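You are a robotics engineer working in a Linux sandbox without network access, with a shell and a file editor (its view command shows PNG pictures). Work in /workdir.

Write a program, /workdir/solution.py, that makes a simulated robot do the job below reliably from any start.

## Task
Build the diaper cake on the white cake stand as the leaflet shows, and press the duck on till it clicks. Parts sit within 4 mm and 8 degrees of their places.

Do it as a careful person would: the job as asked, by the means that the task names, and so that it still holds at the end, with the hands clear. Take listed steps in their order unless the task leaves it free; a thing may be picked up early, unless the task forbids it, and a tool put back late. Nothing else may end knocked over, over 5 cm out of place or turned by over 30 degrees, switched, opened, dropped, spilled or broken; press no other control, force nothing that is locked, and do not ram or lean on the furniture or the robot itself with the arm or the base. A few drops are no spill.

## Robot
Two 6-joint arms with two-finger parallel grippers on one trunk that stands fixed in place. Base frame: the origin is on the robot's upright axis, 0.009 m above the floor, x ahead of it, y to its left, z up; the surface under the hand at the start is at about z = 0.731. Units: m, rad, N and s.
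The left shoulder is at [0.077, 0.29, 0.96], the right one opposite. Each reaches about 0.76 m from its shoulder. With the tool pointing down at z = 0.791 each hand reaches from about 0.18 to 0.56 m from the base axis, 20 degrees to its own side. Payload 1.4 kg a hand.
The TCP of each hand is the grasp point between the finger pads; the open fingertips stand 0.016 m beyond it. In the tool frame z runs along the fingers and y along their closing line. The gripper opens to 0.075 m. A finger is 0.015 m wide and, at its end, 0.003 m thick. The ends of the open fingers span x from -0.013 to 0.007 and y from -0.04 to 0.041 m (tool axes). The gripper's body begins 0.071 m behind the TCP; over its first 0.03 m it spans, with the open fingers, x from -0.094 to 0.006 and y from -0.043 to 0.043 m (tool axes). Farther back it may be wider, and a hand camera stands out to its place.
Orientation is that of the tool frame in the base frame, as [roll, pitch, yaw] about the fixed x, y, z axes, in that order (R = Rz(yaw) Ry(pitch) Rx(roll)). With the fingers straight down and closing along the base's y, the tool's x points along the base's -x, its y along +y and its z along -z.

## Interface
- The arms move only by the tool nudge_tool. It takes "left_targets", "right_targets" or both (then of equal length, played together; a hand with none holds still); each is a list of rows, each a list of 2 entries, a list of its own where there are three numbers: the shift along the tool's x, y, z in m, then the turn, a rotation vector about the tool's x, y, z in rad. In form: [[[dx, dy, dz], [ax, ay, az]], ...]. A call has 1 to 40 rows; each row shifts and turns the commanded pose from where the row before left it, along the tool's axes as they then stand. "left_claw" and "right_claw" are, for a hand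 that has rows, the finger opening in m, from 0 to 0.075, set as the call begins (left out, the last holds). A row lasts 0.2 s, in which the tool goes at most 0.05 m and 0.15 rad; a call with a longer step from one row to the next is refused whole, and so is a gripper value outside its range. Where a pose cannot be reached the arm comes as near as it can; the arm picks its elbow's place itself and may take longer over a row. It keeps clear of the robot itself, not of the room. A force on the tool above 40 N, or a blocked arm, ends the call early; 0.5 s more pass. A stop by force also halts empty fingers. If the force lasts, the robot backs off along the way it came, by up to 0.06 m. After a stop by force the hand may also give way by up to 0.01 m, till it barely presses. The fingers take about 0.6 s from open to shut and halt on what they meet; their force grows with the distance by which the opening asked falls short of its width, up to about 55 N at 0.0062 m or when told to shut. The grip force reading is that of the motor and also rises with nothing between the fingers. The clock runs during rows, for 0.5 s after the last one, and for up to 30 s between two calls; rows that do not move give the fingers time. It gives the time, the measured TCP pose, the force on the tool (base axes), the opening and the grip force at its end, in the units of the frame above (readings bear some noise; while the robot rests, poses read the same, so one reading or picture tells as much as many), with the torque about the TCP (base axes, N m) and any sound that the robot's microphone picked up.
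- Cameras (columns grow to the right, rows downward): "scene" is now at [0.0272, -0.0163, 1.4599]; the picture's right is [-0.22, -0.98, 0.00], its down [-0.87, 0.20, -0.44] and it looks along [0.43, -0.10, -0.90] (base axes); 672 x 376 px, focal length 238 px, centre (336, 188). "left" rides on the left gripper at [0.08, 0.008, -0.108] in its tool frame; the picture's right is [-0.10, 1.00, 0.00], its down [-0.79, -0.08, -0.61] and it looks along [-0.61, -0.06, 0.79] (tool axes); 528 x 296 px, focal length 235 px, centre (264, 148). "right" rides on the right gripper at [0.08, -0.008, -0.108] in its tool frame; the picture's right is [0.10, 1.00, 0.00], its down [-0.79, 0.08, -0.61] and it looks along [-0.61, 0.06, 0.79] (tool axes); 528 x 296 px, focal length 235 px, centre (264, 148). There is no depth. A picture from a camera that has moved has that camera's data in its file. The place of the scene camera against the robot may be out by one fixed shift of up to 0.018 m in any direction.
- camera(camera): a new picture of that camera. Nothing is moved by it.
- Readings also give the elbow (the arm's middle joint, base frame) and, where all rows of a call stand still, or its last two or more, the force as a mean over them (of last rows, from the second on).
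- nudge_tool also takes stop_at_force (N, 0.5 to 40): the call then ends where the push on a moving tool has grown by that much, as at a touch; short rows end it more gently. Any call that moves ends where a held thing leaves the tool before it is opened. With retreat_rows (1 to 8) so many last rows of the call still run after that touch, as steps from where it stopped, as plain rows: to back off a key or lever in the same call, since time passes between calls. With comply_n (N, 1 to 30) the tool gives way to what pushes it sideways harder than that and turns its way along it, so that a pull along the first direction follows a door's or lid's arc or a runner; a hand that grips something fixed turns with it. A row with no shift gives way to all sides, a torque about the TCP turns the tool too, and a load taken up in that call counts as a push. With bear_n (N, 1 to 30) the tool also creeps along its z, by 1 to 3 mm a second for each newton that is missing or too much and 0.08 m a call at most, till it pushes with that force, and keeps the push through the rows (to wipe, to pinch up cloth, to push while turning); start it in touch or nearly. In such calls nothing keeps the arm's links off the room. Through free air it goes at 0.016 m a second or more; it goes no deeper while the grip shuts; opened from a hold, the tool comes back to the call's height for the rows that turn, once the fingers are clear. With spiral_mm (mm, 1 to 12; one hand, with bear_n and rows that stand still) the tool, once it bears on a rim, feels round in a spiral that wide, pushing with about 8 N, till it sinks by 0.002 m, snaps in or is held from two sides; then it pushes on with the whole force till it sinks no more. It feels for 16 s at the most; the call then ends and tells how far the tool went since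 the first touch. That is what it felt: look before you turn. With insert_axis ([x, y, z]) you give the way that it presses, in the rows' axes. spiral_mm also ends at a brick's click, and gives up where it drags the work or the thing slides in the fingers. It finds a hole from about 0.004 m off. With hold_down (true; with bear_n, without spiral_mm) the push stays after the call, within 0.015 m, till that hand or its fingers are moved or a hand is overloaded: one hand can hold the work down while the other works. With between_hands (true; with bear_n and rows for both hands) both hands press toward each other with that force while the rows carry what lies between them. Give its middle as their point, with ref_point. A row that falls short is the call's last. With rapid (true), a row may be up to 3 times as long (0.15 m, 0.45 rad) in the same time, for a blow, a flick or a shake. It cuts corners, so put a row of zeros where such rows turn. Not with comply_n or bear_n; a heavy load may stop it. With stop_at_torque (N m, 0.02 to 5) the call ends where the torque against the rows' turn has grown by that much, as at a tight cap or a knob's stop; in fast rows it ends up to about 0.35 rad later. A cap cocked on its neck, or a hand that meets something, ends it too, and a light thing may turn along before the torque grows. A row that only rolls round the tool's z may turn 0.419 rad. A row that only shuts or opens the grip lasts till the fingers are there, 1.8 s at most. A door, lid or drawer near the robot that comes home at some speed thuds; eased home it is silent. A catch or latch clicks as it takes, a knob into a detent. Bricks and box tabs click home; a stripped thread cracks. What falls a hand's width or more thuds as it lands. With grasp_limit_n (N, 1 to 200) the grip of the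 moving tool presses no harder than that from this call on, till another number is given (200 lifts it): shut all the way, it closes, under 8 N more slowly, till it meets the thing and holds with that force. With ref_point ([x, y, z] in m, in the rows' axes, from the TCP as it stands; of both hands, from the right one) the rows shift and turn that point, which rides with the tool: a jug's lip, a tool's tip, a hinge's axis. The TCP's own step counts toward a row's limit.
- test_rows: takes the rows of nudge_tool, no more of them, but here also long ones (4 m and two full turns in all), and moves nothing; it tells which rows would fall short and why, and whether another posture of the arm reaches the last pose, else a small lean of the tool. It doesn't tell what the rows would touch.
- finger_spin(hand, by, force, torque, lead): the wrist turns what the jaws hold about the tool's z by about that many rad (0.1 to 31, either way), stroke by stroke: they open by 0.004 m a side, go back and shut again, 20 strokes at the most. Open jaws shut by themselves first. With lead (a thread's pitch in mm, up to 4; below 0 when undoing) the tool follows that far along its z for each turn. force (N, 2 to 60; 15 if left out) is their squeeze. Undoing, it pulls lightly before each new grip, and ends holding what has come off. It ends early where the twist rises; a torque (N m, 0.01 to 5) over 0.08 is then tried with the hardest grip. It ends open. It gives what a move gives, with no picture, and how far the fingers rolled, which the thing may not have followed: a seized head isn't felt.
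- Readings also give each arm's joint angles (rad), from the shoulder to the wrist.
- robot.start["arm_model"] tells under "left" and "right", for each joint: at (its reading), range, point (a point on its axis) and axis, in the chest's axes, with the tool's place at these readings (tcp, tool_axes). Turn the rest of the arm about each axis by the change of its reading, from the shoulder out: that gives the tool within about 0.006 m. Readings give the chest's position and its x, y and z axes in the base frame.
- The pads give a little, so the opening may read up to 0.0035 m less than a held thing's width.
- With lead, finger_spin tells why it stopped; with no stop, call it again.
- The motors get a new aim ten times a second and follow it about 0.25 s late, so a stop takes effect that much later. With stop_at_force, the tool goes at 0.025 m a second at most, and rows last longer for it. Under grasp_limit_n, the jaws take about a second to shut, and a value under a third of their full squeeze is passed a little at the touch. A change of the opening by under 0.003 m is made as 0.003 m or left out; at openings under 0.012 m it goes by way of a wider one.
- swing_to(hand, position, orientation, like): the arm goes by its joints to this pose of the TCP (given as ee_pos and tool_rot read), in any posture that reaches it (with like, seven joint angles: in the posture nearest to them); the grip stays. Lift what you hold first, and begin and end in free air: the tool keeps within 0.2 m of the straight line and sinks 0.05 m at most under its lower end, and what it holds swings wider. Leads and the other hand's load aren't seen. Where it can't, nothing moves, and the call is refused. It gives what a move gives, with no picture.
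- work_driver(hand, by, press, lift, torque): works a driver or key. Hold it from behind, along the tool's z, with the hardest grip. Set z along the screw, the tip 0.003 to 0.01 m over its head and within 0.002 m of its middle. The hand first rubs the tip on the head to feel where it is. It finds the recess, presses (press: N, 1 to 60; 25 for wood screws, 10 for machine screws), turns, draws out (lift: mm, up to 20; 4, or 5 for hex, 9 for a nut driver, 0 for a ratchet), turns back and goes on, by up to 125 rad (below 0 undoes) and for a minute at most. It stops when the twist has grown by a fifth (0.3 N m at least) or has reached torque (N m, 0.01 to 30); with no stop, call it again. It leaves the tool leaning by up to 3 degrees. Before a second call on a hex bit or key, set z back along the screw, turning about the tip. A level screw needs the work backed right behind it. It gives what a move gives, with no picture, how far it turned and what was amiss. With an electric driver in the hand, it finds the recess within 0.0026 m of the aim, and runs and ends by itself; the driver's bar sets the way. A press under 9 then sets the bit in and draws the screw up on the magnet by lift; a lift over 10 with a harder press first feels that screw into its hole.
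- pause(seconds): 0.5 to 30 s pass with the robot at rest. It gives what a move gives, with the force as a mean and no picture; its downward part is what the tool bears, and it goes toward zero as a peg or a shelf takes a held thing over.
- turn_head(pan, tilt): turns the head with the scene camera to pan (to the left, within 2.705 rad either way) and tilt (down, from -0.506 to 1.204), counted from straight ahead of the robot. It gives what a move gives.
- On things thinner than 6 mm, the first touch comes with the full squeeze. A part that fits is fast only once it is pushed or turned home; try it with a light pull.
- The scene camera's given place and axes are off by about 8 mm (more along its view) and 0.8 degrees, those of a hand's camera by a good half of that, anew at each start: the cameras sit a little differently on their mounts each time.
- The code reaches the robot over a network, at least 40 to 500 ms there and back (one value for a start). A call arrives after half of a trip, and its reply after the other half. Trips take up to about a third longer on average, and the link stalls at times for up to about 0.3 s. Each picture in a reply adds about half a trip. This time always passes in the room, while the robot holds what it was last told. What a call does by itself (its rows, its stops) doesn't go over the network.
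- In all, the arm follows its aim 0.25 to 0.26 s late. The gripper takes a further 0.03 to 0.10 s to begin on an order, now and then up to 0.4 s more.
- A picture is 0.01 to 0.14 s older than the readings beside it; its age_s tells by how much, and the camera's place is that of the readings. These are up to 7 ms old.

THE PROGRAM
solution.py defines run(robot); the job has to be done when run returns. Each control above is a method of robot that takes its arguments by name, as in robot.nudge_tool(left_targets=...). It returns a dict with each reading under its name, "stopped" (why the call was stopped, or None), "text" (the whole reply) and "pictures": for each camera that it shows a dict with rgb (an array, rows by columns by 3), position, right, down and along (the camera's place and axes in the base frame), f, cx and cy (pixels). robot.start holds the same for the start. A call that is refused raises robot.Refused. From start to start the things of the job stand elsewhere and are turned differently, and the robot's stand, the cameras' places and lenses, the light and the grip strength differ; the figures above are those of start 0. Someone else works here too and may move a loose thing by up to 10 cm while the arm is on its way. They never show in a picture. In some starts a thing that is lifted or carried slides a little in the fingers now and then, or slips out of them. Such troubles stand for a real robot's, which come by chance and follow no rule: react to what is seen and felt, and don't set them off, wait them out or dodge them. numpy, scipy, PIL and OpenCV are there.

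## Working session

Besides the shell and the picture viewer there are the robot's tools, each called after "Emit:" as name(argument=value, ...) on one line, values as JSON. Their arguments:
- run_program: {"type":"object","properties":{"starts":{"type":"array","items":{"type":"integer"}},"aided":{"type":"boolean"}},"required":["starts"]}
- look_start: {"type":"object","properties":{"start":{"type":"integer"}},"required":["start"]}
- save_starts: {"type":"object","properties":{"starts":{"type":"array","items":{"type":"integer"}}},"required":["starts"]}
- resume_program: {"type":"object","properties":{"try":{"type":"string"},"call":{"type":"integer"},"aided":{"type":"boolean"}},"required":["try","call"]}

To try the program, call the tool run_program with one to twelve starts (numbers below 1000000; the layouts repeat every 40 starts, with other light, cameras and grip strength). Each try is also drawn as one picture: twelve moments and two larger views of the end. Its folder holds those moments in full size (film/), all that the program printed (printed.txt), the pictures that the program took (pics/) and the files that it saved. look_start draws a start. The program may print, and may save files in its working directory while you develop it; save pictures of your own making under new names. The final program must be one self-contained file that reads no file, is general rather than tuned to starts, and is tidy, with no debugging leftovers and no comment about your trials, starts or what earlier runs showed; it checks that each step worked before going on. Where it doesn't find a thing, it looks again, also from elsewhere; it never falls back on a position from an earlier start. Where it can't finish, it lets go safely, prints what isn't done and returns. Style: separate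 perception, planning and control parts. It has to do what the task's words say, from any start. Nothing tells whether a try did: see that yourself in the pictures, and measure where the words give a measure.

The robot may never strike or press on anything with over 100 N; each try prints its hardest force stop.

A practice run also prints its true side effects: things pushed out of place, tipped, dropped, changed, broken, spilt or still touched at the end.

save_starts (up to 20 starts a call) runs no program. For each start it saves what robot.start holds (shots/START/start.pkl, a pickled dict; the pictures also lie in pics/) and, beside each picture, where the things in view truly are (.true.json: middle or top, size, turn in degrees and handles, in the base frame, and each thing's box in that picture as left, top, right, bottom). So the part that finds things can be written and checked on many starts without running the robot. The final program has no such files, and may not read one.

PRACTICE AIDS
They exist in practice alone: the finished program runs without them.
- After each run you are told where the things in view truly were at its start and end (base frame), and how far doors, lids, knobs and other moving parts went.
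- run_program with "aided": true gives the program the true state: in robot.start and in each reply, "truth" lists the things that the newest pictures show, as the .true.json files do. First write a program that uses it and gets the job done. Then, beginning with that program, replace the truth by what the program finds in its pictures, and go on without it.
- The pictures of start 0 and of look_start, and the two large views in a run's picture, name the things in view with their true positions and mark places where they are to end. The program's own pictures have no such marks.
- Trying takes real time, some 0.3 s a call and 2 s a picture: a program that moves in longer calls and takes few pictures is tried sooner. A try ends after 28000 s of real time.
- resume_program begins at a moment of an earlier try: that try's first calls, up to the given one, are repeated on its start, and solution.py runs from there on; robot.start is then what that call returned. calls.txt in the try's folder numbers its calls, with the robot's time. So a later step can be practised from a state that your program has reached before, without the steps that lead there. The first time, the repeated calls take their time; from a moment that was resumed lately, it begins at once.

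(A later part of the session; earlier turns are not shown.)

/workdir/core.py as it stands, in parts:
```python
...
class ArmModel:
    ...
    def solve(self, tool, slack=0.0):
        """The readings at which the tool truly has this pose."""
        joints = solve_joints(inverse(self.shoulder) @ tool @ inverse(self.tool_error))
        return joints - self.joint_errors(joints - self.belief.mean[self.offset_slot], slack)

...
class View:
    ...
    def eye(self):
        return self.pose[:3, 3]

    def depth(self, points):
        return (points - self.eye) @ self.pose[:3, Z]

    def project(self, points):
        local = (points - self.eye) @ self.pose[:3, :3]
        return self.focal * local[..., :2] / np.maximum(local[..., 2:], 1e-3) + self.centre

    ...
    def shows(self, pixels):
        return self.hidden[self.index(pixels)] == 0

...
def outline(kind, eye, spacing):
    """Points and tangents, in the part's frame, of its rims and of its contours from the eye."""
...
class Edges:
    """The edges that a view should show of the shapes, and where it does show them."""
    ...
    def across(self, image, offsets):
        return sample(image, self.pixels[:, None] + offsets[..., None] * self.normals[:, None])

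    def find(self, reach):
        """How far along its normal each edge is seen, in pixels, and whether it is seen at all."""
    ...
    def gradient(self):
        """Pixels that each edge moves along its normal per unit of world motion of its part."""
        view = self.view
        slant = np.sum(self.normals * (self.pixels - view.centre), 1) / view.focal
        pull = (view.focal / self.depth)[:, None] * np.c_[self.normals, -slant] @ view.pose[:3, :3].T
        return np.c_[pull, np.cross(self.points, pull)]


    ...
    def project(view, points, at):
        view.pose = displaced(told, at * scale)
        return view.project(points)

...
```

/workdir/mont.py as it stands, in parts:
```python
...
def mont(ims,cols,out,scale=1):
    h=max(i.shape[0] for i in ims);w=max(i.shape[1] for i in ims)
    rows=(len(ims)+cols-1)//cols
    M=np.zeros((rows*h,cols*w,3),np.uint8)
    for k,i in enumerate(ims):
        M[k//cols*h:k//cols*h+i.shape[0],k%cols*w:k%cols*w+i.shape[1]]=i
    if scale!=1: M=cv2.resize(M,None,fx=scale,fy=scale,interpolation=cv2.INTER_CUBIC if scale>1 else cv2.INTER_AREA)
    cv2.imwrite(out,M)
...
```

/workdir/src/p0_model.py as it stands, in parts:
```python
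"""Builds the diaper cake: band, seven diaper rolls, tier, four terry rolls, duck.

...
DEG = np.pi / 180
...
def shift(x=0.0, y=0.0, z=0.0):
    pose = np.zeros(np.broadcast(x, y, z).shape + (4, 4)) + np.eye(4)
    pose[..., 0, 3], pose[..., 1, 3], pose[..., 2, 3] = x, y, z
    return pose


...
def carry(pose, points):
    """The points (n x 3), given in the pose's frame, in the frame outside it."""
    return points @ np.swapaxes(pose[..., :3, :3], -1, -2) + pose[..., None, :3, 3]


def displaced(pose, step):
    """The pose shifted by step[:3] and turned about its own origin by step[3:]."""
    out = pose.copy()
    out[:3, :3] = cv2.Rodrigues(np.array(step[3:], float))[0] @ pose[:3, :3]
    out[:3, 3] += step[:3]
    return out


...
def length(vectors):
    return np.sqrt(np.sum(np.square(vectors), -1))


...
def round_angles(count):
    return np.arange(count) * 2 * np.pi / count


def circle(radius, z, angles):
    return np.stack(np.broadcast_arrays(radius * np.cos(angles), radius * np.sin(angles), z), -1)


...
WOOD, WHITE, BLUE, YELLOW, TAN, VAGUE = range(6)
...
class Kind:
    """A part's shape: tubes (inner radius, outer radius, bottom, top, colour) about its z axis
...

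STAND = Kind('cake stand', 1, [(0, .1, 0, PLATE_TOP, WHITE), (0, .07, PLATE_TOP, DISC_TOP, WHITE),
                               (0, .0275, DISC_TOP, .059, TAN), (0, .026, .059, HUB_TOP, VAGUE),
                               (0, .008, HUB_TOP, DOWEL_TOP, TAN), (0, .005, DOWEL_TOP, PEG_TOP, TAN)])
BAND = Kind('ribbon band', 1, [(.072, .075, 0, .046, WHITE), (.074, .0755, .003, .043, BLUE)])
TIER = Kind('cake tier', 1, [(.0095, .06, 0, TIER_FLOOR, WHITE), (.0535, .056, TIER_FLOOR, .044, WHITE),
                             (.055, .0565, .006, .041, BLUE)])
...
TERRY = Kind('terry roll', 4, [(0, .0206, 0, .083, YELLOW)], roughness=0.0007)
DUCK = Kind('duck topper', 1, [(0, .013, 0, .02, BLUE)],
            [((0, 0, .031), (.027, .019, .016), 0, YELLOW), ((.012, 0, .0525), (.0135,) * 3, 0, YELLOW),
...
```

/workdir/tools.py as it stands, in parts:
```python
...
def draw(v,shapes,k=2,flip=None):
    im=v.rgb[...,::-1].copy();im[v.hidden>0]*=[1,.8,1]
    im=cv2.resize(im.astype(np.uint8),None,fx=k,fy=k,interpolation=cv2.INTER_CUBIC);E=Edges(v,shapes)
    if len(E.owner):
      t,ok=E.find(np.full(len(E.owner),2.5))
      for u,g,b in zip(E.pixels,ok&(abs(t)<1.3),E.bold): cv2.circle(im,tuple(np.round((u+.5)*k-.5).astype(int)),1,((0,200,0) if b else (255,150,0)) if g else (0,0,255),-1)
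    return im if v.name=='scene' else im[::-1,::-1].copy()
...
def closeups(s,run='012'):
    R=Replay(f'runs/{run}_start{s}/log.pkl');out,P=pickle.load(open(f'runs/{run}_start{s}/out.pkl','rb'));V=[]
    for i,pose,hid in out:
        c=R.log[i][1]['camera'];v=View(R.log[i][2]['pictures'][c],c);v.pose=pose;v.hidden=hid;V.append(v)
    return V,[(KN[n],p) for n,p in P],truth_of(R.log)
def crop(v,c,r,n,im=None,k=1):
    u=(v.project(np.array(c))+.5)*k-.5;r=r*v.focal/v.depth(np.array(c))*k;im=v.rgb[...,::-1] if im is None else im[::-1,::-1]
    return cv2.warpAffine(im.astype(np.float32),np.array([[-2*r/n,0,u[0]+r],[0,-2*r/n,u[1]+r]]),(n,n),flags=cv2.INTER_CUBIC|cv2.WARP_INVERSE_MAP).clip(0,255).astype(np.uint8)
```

View /workdir/v/a.png

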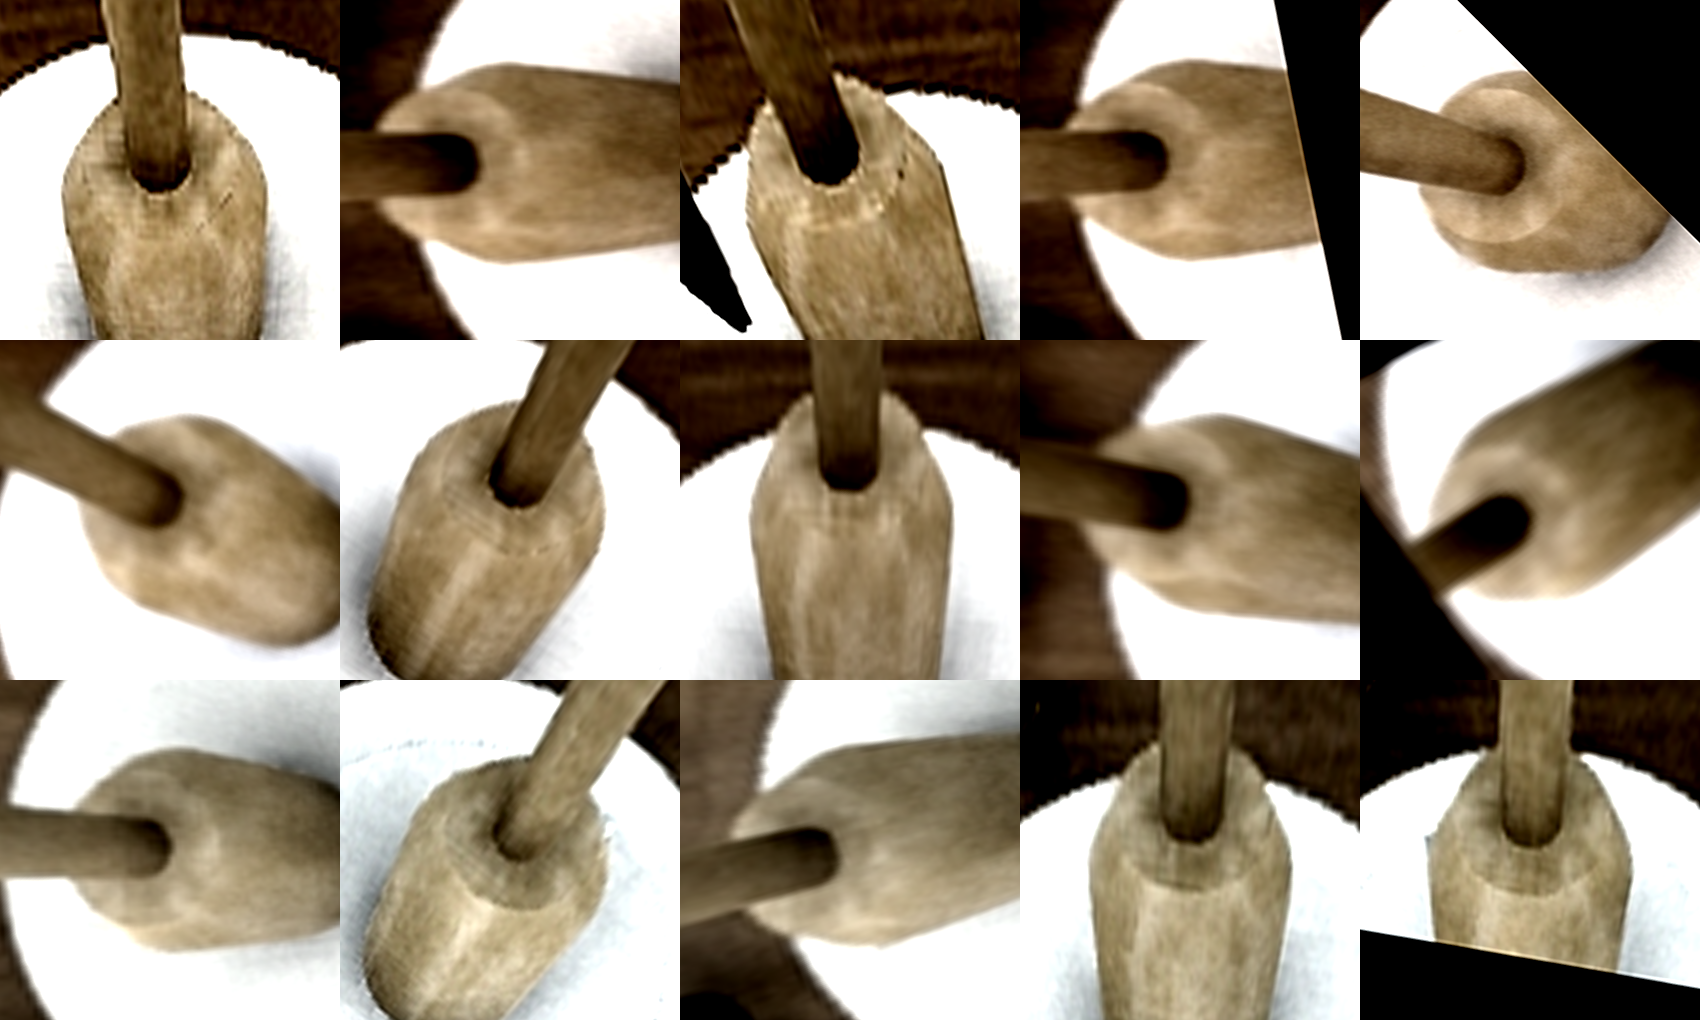

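```bash
cd /workdir && cat > t_dim.py <<'EOF'
from tools import *
from scipy.spatial import cKDTree
D=dict(pr=.1,pz=.014,p0=0,dz=.02,hr=.0275,hz=.056,dr=.008,dt=.197,gr=.005,gt=.21,bi=.072,bo=.075,b0=0,bh=.046,br=.0755,bl=.003,bu=.043,th=.0095,tf=.06,t0=0,tz=.004,ti=.0535,to=.056,tt=.044,tr=.0565,tl=.006,tu=.041,
 r1=.0206,z1=0,h1=.083,r2=.0206,z2=0,h2=.083,sr=.015,bx=0,bz=.031,ba=.028,bb=.019,bc=.016,hx=.014,hzz=.053,hd=.013,tx=-.027,tzz=.04,ta=.009,tb=.006,tc=.005,tl2=.006,bias=0)
N=list(D)
def kinds(x):
    globals().update(zip(N,x))
    return {k.name:k for k in [Kind('cake stand',1,[(0,pr,p0,pz,WHITE),(0,.07,pz,dz,WHITE),(0,hr,dz,hz,TAN),(0,.026,hz,.066,VAGUE),(0,dr,.066,dt,TAN),(0,gr,dt,gt,TAN)]),
    Kind('ribbon band',1,[(bi,bo,b0,bh,WHITE),(.074,br,bl,bu,BLUE)]),Kind('cake tier',1,[(th,tf,t0,tz,WHITE),(ti,to,tz,tt,WHITE),(.055,tr,tl,tu,BLUE)]),
    Kind('diaper roll',7,[(0,r1,z1,h1,WHITE)]),Kind('terry roll',4,[(0,r2,z2,h2,YELLOW)]),
    Kind('duck topper',1,[(0,sr,0,.02,BLUE)],[((bx,0,bz),(ba,bb,bc),0,YELLOW),((hx,0,hzz),(hd,)*3,0,YELLOW),((tx,0,tzz),(ta,tb,tc),tl2*100,YELLOW),((.028,0,.052),(.007,.0065,.003),0,VAGUE)])]}
x=np.array(list(D.values()),float);x0=x.copy();data=[];nd=len(x)
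for s in (33,35,12):
    V,S,T=closeups(s);A=[];B=[]
    for k,p in S:
        c=np.array([np.array(t['centre'][:2])+{BAND:.003,TIER:.001}.get(k,0)*circle(1,0,t['yaw']*DEG+np.pi/2)[:2] for t in T if t['name']==k.name]);A.append(p[:2,3]);B.append(c[length(c-A[-1]).argmin()])
    A,B=np.array(A)@[1,1j],np.array(B)@[1,1j];ok=np.arange(15)!=3;a,b=A-A[ok].mean(),B-B[ok].mean();r=np.vdot(b[ok],a[ok])/np.vdot(b[ok],b[ok]);print(s,abs(r),abs(a-b*r)*1e3)
    C=b*r/abs(r)+A[ok].mean()
    for i,(k,p) in enumerate(S):
        if i!=3:p[:2,3]=C[i].real,C[i].imag
    data.append((V,[[k.name,p,np.zeros(6)] for k,p in S],T))
for reach in (8,7,5,4,3,3,2.5):
    K=kinds(x);KD=[kinds(x+1e-7*e) for e in np.eye(nd)];n=nd+3*90;H=np.zeros((n,n));g=np.zeros(n);back=[];res=[]
    H[range(nd),range(nd)]=1/.003**2;g[:nd]=(x0-x)/.003**2
    for si,(V,S,T) in enumerate(data):
        sh=[(K[nm],displaced(p,d)) for nm,p,d in S]
        for i in range(15):
            sl=nd+si*90+i*6+np.arange(6);sg=np.array([.02]*3+[.3]*3 if i==3 else [.0003,.0003,1e-5,1e-5,1e-5,1e-5]);H[sl,sl]+=1/sg**2;g[sl]-=S[i][2]/sg**2
        for v in V:
            E=Edges(v,sh);t,ok=E.find(np.full(len(E.owner),reach));G=E.gradient();J=np.zeros((len(t),n))
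            for i in np.unique(E.owner):
                m=E.owner==i;k,p=sh[i];eye=(v.eye-p[:3,3])@p[:3,:3];sp=np.clip(3*length(eye-[0,0,k.height/2])/v.focal,.002,.006);L=outline(k,eye,sp)[0];j=cKDTree(carry(p,L)).query(E.points[m])[1]
                for d in range(nd):
                    k2=KD[d][k.name]
                    if k2.tubes!=k.tubes or (i==3 and d>32):
                        L2=outline(k2,eye,sp)[0]
                        if len(L2)==len(L):J[m,d]=(((L2-L)[j]/1e-7@p[:3,:3].T)*G[m,:3]).sum(1)
                J[np.ix_(m,nd+si*90+i*6+np.arange(6))]=np.c_[G[m,:3],np.cross(E.points[m]-p[:3,3],G[m,:3])]
            P=E.across(v.rgb,t[:,None]+np.array([-2,2])).mean(2);J[:,nd-1]=1e3*(P[:,0]-P[:,1])/P.sum(1)
            Jc=-np.c_[G[:,:3],np.cross(E.points-v.eye,G[:,:3])];w=ok/(1+(t/(reach*.3))**2)**2/(.3**2+(.0003*v.focal/E.depth)**2)/8;res+=list(t[ok])
            Hc=np.linalg.inv(Jc.T*w@Jc+np.diag([1/.002**2]*3+[1/.005**2]*3));Hx=Jc.T*w@J;gc=Jc.T*w@t;H+=J.T*w@J-Hx.T@Hc@Hx;g+=J.T*w@t-Hx.T@Hc@gc;back.append((v,Hc,Hx,gc))
    dx=np.linalg.solve(H,g);x=x+dx[:nd];print(np.median(np.abs(res)).round(3),end=' ')
    for v,Hc,Hx,gc in back:v.pose=displaced(v.pose,Hc@(gc-Hx@dx))
    for si,(V,S,T) in enumerate(data):
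        for i in range(15):S[i][2]=S[i][2]+dx[nd+si*90+i*6:][:6]
print(' '.join(f'{a}={b*1e3:.2f}' for a,b in zip(N,x)));K=kinds(x);ims=[]
for V,S,T in data:
    p=displaced(*S[3][1:]);print(p[2]*[1/DEG,1,1/DEG,1e3]);sh=[(K[nm],displaced(p,d)) for nm,p,d in S]
    for i in (26,28,30): ims.append(crop(V[i],(sh[3][1]@shift(z=.033))[:3,3],.045,280,draw(V[i],sh,4),4))
    for b in (2,4,9):
        c=sh[b][1][:3,3]+[0,0,.035];v=min([v for v in V if v.depth(c)>0 and v.shows(v.project(c+circle(.03,0,round_angles(6)))).all()],key=lambda v:length(v.eye-c));ims.append(crop(v,c,.065,280,draw(v,sh,4),4))
mont.mont(ims,6,'v/a.png')
EOF
python t_dim.py
```

```text
33 1.0069487288157668 [ 0.63  0.73  1.02 34.18  0.89  0.67  0.31  0.73  0.36  0.66  0.69  0.18  0.62  0.75  1.09]
35 1.00217959908848 [ 0.26  0.86  0.4  30.87  0.31  0.57  0.43  0.56  0.59  0.44  0.3   0.41  0.49  0.46  0.37]
12 1.0016598531290706 [ 0.5   0.9   0.36 33.05  0.61  0.74  0.28  0.65  0.22  0.53  0.33  0.59  0.31  0.33  0.69]
0.975 0.34 0.252 0.219 0.213 0.21 0.207 pr=99.57 pz=13.81 p0=1.14 dz=19.94 hr=27.57 hz=57.64 dr=7.98 dt=196.92 gr=4.89 gt=208.55 bi=72.85 bo=75.84 b0=-0.30 bh=45.13 br=75.89 bl=4.21 bu=39.95 th=8.62 tf=60.12 t0=2.42 tz=3.03 ti=53.61 to=56.59 tt=43.22 tr=56.57 tl=6.00 tu=41.57 r1=20.90 z1=1.56 h1=82.16 r2=20.74 z2=1.48 h2=82.23 sr=15.92 bx=0.05 bz=30.21 ba=26.82 bb=18.54 bc=16.13 hx=11.98 hzz=52.99 hd=13.10 tx=-24.15 tzz=39.08 ta=9.22 tb=5.60 tc=4.94 tl2=6.66 bias=2.40
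[  4.22   0.96 -16.05  25.09]
[  5.     0.96 -15.69  24.96]
[  4.55   0.96 -15.8   25.2 ]
```

View /workdir/v/a.png

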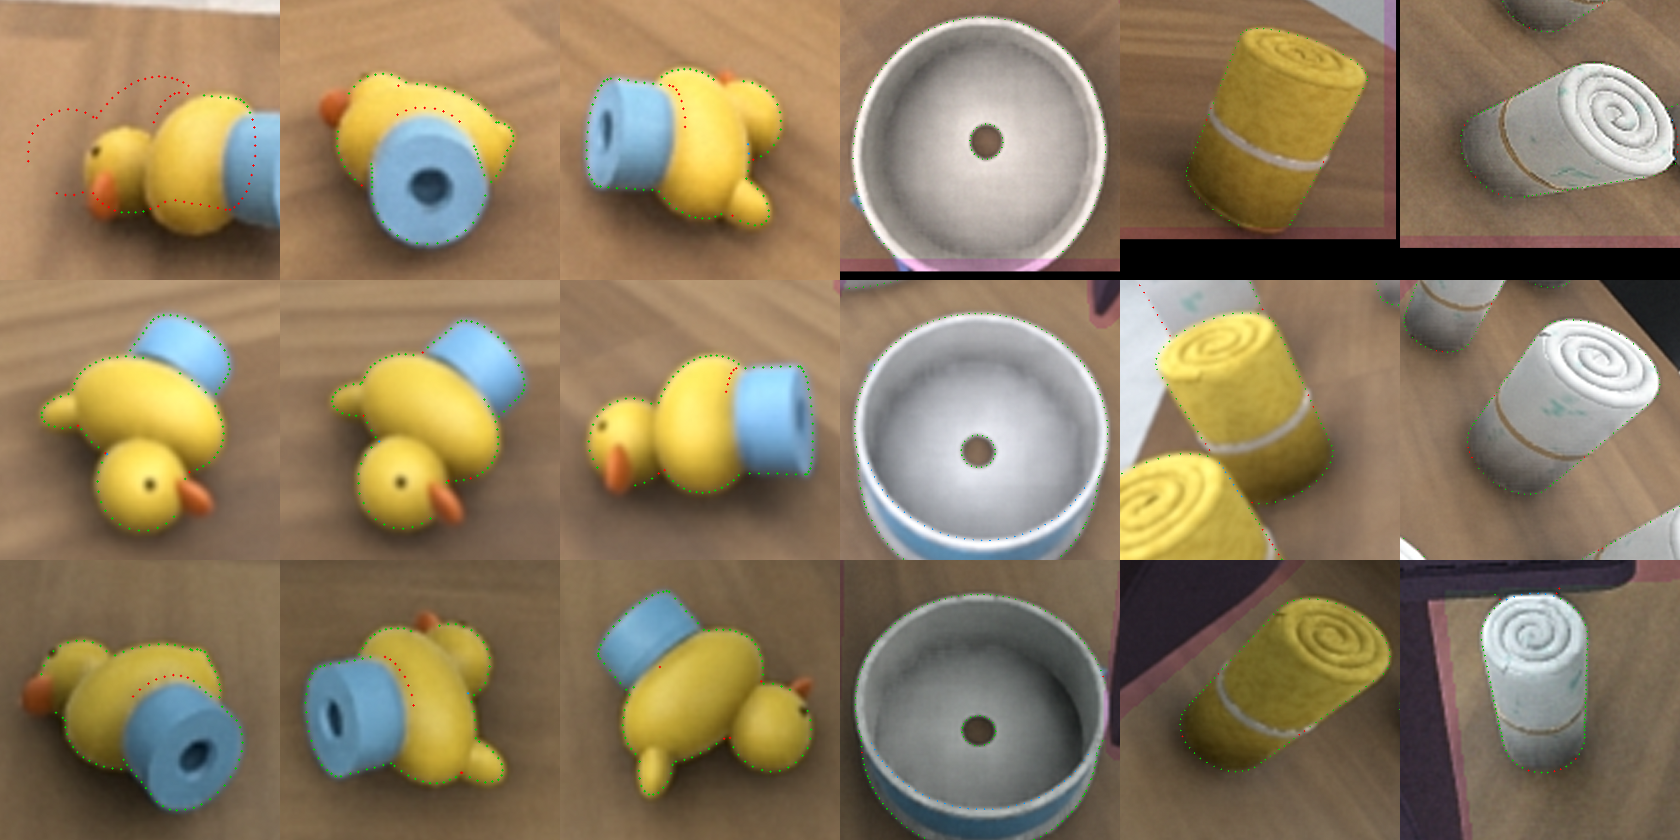

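```bash
cd /workdir && ls && wc -l src/*.py && cat build.py && cat src/p0_model.py
```

```text
build.py
core.py
dbg.py
e1.py
e2.py
e3.py
lib1.py
mont.py
mounts.pkl
old
pics
runs
shots
solution.py
src
start0
t_cal.py
t_col.py
t_det.py
t_dim.py
tab2.py
tools.py
v
vis1.py
  226 src/p0_model.py
  427 src/p1_see.py
  184 src/p2_world.py
  182 src/p3_plan.py
   71 src/p4_control.py
 1090 total
"""build.py [debug file ...]: concatenates src/p*.py (+ debug parts) into solution.py; always writes core.py"""
import sys,glob
code=''.join(open(f).read() for f in sorted(glob.glob('/workdir/src/p*.py')))
open('/workdir/core.py','w').write(code)
if len(sys.argv)>1:
    open('/workdir/solution.py','w').write(code+''.join('\n\n'+open(f).read() for f in sys.argv[1:] if f!='final'))
"""Builds the diaper cake: band, seven diaper rolls, tier, four terry rolls, duck.

The file has five parts: models, perception, planning, control and the job itself.
Poses are 4 x 4 matrices in a world frame: the base frame, moved up so that the table top is z = 0.
"""
import cv2
import numpy as np
from scipy import ndimage
from scipy.optimize import least_squares
from scipy.sparse import csgraph
from scipy.spatial.transform import Rotation

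# ======================================================================================
# Models: geometry, the arms and the parts
# ======================================================================================

X, Y, Z = range(3)
DEG = np.pi / 180
SIDES = {'left': 1, 'right': -1}


class Failed(Exception):
    """A step did not work."""


def shift(x=0.0, y=0.0, z=0.0):
    pose = np.zeros(np.broadcast(x, y, z).shape + (4, 4)) + np.eye(4)
    pose[..., 0, 3], pose[..., 1, 3], pose[..., 2, 3] = x, y, z
    return pose


def turn(axis, angle):
    pose = np.zeros(np.shape(angle) + (4, 4)) + np.eye(4)
    i, j = (axis + 1) % 3, (axis + 2) % 3
    pose[..., i, i] = pose[..., j, j] = np.cos(angle)
    pose[..., j, i], pose[..., i, j] = np.sin(angle), -np.sin(angle)
    return pose


def make_pose(position, rotation):
    pose = shift(*position)
    pose[:3, :3] = rotation.as_matrix()
    return pose


def inverse(pose):
    out = pose.copy()
    out[..., :3, :3] = np.swapaxes(pose[..., :3, :3], -1, -2)
    out[..., :3, 3:] = -out[..., :3, :3] @ pose[..., :3, 3:]
    return out


def carry(pose, points):
    """The points (n x 3), given in the pose's frame, in the frame outside it."""
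    return points @ np.swapaxes(pose[..., :3, :3], -1, -2) + pose[..., None, :3, 3]


def displaced(pose, step):
    """The pose shifted by step[:3] and turned about its own origin by step[3:]."""
    out = pose.copy()
    out[:3, :3] = cv2.Rodrigues(np.array(step[3:], float))[0] @ pose[:3, :3]
    out[:3, 3] += step[:3]
    return out


def rotation_vector(pose):
    return Rotation.from_matrix(pose[..., :3, :3]).as_rotvec()


def length(vectors):
    return np.sqrt(np.sum(np.square(vectors), -1))


def heading(vector):
    return np.arctan2(vector[..., 1], vector[..., 0])


def wrap(angle):
    return (angle + np.pi) % (2 * np.pi) - np.pi


def round_angles(count):
    return np.arange(count) * 2 * np.pi / count


def circle(radius, z, angles):
    return np.stack(np.broadcast_arrays(radius * np.cos(angles), radius * np.sin(angles), z), -1)


def grid(*axes):
    return np.stack(np.meshgrid(*axes, indexing='ij'), -1).reshape(-1, len(axes)).astype(float)


def pointing(yaw, pitch):
    """Tool orientation with a level closing line; pitch swings the fingers from down to ahead."""
    return turn(Z, yaw) @ turn(Y, np.pi - pitch)


# ---- The arms ----

TABLE_HEIGHT = 0.738  # nominal; the cameras find the true one
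JOINT_AXES = (Z, Y, Y, Y, X, Z)
LINKS = shift(*np.array([[.02, 0, 0], [0, 0, .264], [-.06, 0, .245], [0, 0, .074], [0, 0, 0],
                         [.044, 0, .1663]]).T)
JOINT_LOW = np.array([-2.0, -1.5, 0.34, -1.53, -1.5, -2.05])
JOINT_HIGH = np.array([2.0, 2.05, 3.0, 1.53, 1.5, 2.05])
WIDE_OPEN = 0.075


def link_frames(joints):
    """The frames of the six joints and of the tool, from the shoulder."""
    frames, pose = [], np.eye(4)
    for i, axis in enumerate(JOINT_AXES):
        frames.append(pose @ turn(axis, joints[..., i]))
        pose = frames[-1] @ LINKS[i]
    return np.stack(frames + [pose], -3)


def solve_joints(tool):
    """Joint angles for tool poses given from the shoulder; too far a pose gives a straight elbow."""
    wrist = (tool @ inverse(LINKS[5]))[..., :3, 3]
    swing = heading(wrist)
    local = turn(Z, -swing) @ tool
    slope = np.arctan2(local[..., 0, 2], local[..., 2, 2]) % (2 * np.pi)
    out = length(wrist[..., :2]) - LINKS[0, X, 3] - LINKS[3, Z, 3] * np.sin(slope)
    up = wrist[..., 2] - LINKS[3, Z, 3] * np.cos(slope)
    upper, fore = length(LINKS[1:3, :3, 3])
    bend = np.arccos(np.clip((out ** 2 + up ** 2 - upper ** 2 - fore ** 2) / (2 * upper * fore), -1, 1))
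    shoulder = np.arctan2(out, up) - np.arctan2(fore * np.sin(bend), upper + fore * np.cos(bend))
    elbow = bend - np.arctan2(LINKS[2, X, 3], LINKS[2, Z, 3])
    return np.stack([swing, shoulder, elbow, slope - shoulder - elbow,
                     np.arcsin(np.clip(-local[..., 1, 2], -1, 1)),
                     np.arctan2(local[..., 1, 0], local[..., 1, 1])], -1)


def joint_room(joints):
    """How far the nearest joint is from its limit; negative beyond it."""
    return np.minimum(joints - JOINT_LOW, JOINT_HIGH - joints).min(-1)


def ball_row(start, end, radius, count):
    return np.c_[np.linspace(start, end, count), np.full(count, radius)]


def finger_balls():
    """One finger as balls (x, y, z, radius) in the tool frame, with its pad at y = 0."""
    rows = []
    for z in (.0145, .011, .007, .003, -.002, -.007, -.013, -.019, -.026, -.034, -.043, -.053):
        radius = np.interp(z, (-.055, -.046, -.014, .013), (.0233, .0195, .0065, .003)) / 2
        back = np.interp(z, (-.058, -.044, .0134, .016), (-.085, -.0573, -.009, -.005)) + radius
        front = .0072 - radius
        count = int((front - back) / max(.005, radius)) + 2
        rows.append(ball_row((back, radius, z), (front, radius, z), radius, count))
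    corners = [[.004, .0205, -.055, .004], [.0045, .0168, -.046, .0035], [.0045, .0105, -.03, .003]]
    return np.vstack(rows + [corners])


FINGER_BALLS = finger_balls()
PALM_BALLS = np.vstack([ball_row((x, -.031, -.075), (x, .031, -.075), .014, 5)
                        for x in np.linspace(-.082, -.006, 6)])
CAMERA_BALLS = np.vstack([ball_row((-.01, 0, -.118), (.07, 0, -.118), .008, 9),
                          ball_row((.087, -.008, -.118), (.087, .008, -.118), .016, 2)])
MOTOR_BALLS = np.vstack([ball_row((-.044, 0, -.11), (-.044, 0, -.185), .034, 4),
                         ball_row((-.086, -.012, -.103), (-.086, .012, -.103), .02, 2)])
LINK_BALLS = {1: ball_row((0, 0, .1), (0, 0, .264), .042, 5),
              2: ball_row((-.06, 0, .01), (-.06, 0, .245), .036, 7),
              3: ball_row((-.065, 0, .02), (-.065, 0, .074), .038, 2)}


def hand_pieces(gap):
    """The hand as groups of balls in the tool frame: two fingers, palm, motor, camera."""
    finger = FINGER_BALLS + [0, gap / 2, 0, 0]
    return [finger, finger * [1, -1, 1, 1], PALM_BALLS, MOTOR_BALLS, CAMERA_BALLS]


# ---- The parts ----

WOOD, WHITE, BLUE, YELLOW, TAN, VAGUE = range(6)
PLATE_TOP, DISC_TOP, HUB_TOP, DOWEL_TOP, PEG_TOP = 0.014, 0.020, 0.066, 0.197, 0.210
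ROLL_RADIUS, ROLL_HEIGHT = 0.021, 0.085
TIER_FLOOR = 0.004


class Kind:
    """A part's shape: tubes (inner radius, outer radius, bottom, top, colour) about its z axis
    and eggs (centre, half axes, tilt about y, colour). VAGUE pieces give no outline."""

    def __init__(self, name, count, tubes, eggs=(), roughness=0.0003):
        self.name, self.count, self.tubes, self.roughness = name, count, tubes, roughness
        self.eggs = [(shift(*centre) @ turn(Y, tilt), np.array(half), colour)
                     for centre, half, tilt, colour in eggs]
        self.radius = max([tube[1] for tube in tubes] + [abs(c[X]) + h[X] for c, h, _, _ in eggs])
        self.height = max([tube[3] for tube in tubes] + [c[Z] + h[Z] for c, h, _, _ in eggs])
        self.size = np.hypot(self.radius, self.height / 2)

    def distance(self, points):
        """Signed distance from the shape of points given in its frame."""
        across, up = np.hypot(points[..., X], points[..., Y]), points[..., Z]
        nearest = np.full(up.shape, np.inf)
        for inner, outer, bottom, top, _ in self.tubes:
            a = np.maximum(across - outer, inner - across) if inner else across - outer
            b = np.maximum(up - top, bottom - up)
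            nearest = np.minimum(nearest, np.where((a > 0) & (b > 0), np.hypot(a, b), np.maximum(a, b)))
        for frame, half, _ in self.eggs:
            unit = carry(inverse(frame), points) / half + 1e-9
            nearest = np.minimum(nearest, length(unit) * (length(unit) - 1) / length(unit / half))
        return nearest


STAND = Kind('cake stand', 1, [(0, .1, 0, PLATE_TOP, WHITE), (0, .07, PLATE_TOP, DISC_TOP, WHITE),
                               (0, .0275, DISC_TOP, .059, TAN), (0, .026, .059, HUB_TOP, VAGUE),
                               (0, .008, HUB_TOP, DOWEL_TOP, TAN), (0, .005, DOWEL_TOP, PEG_TOP, TAN)])
BAND = Kind('ribbon band', 1, [(.072, .075, 0, .046, WHITE), (.074, .0755, .003, .043, BLUE)])
TIER = Kind('cake tier', 1, [(.0095, .06, 0, TIER_FLOOR, WHITE), (.0535, .056, TIER_FLOOR, .044, WHITE),
                             (.055, .0565, .006, .041, BLUE)])
DIAPER = Kind('diaper roll', 7, [(0, .0206, 0, .083, WHITE)], roughness=0.0007)
TERRY = Kind('terry roll', 4, [(0, .0206, 0, .083, YELLOW)], roughness=0.0007)
DUCK = Kind('duck topper', 1, [(0, .013, 0, .02, BLUE)],
            [((0, 0, .031), (.027, .019, .016), 0, YELLOW), ((.012, 0, .0525), (.0135,) * 3, 0, YELLOW),
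             ((-.027, 0, .04), (.009, .006, .005), .6, YELLOW), ((.027, 0, .051), (.006, .006, .003), 0, VAGUE)])
KINDS = (STAND, BAND, TIER, DUCK, TERRY, DIAPER)
ROLLS, RINGS = (DIAPER, TERRY), (BAND, TIER)

# How things rest on the table when they are not upright.
DUCK_LYING = shift(0, .031, .019 + .031 * np.sin(17 * DEG)) @ turn(X, 107 * DEG)
ROLL_LYING = shift(-ROLL_HEIGHT / 2, 0, ROLL_RADIUS) @ turn(Y, 90 * DEG)
```

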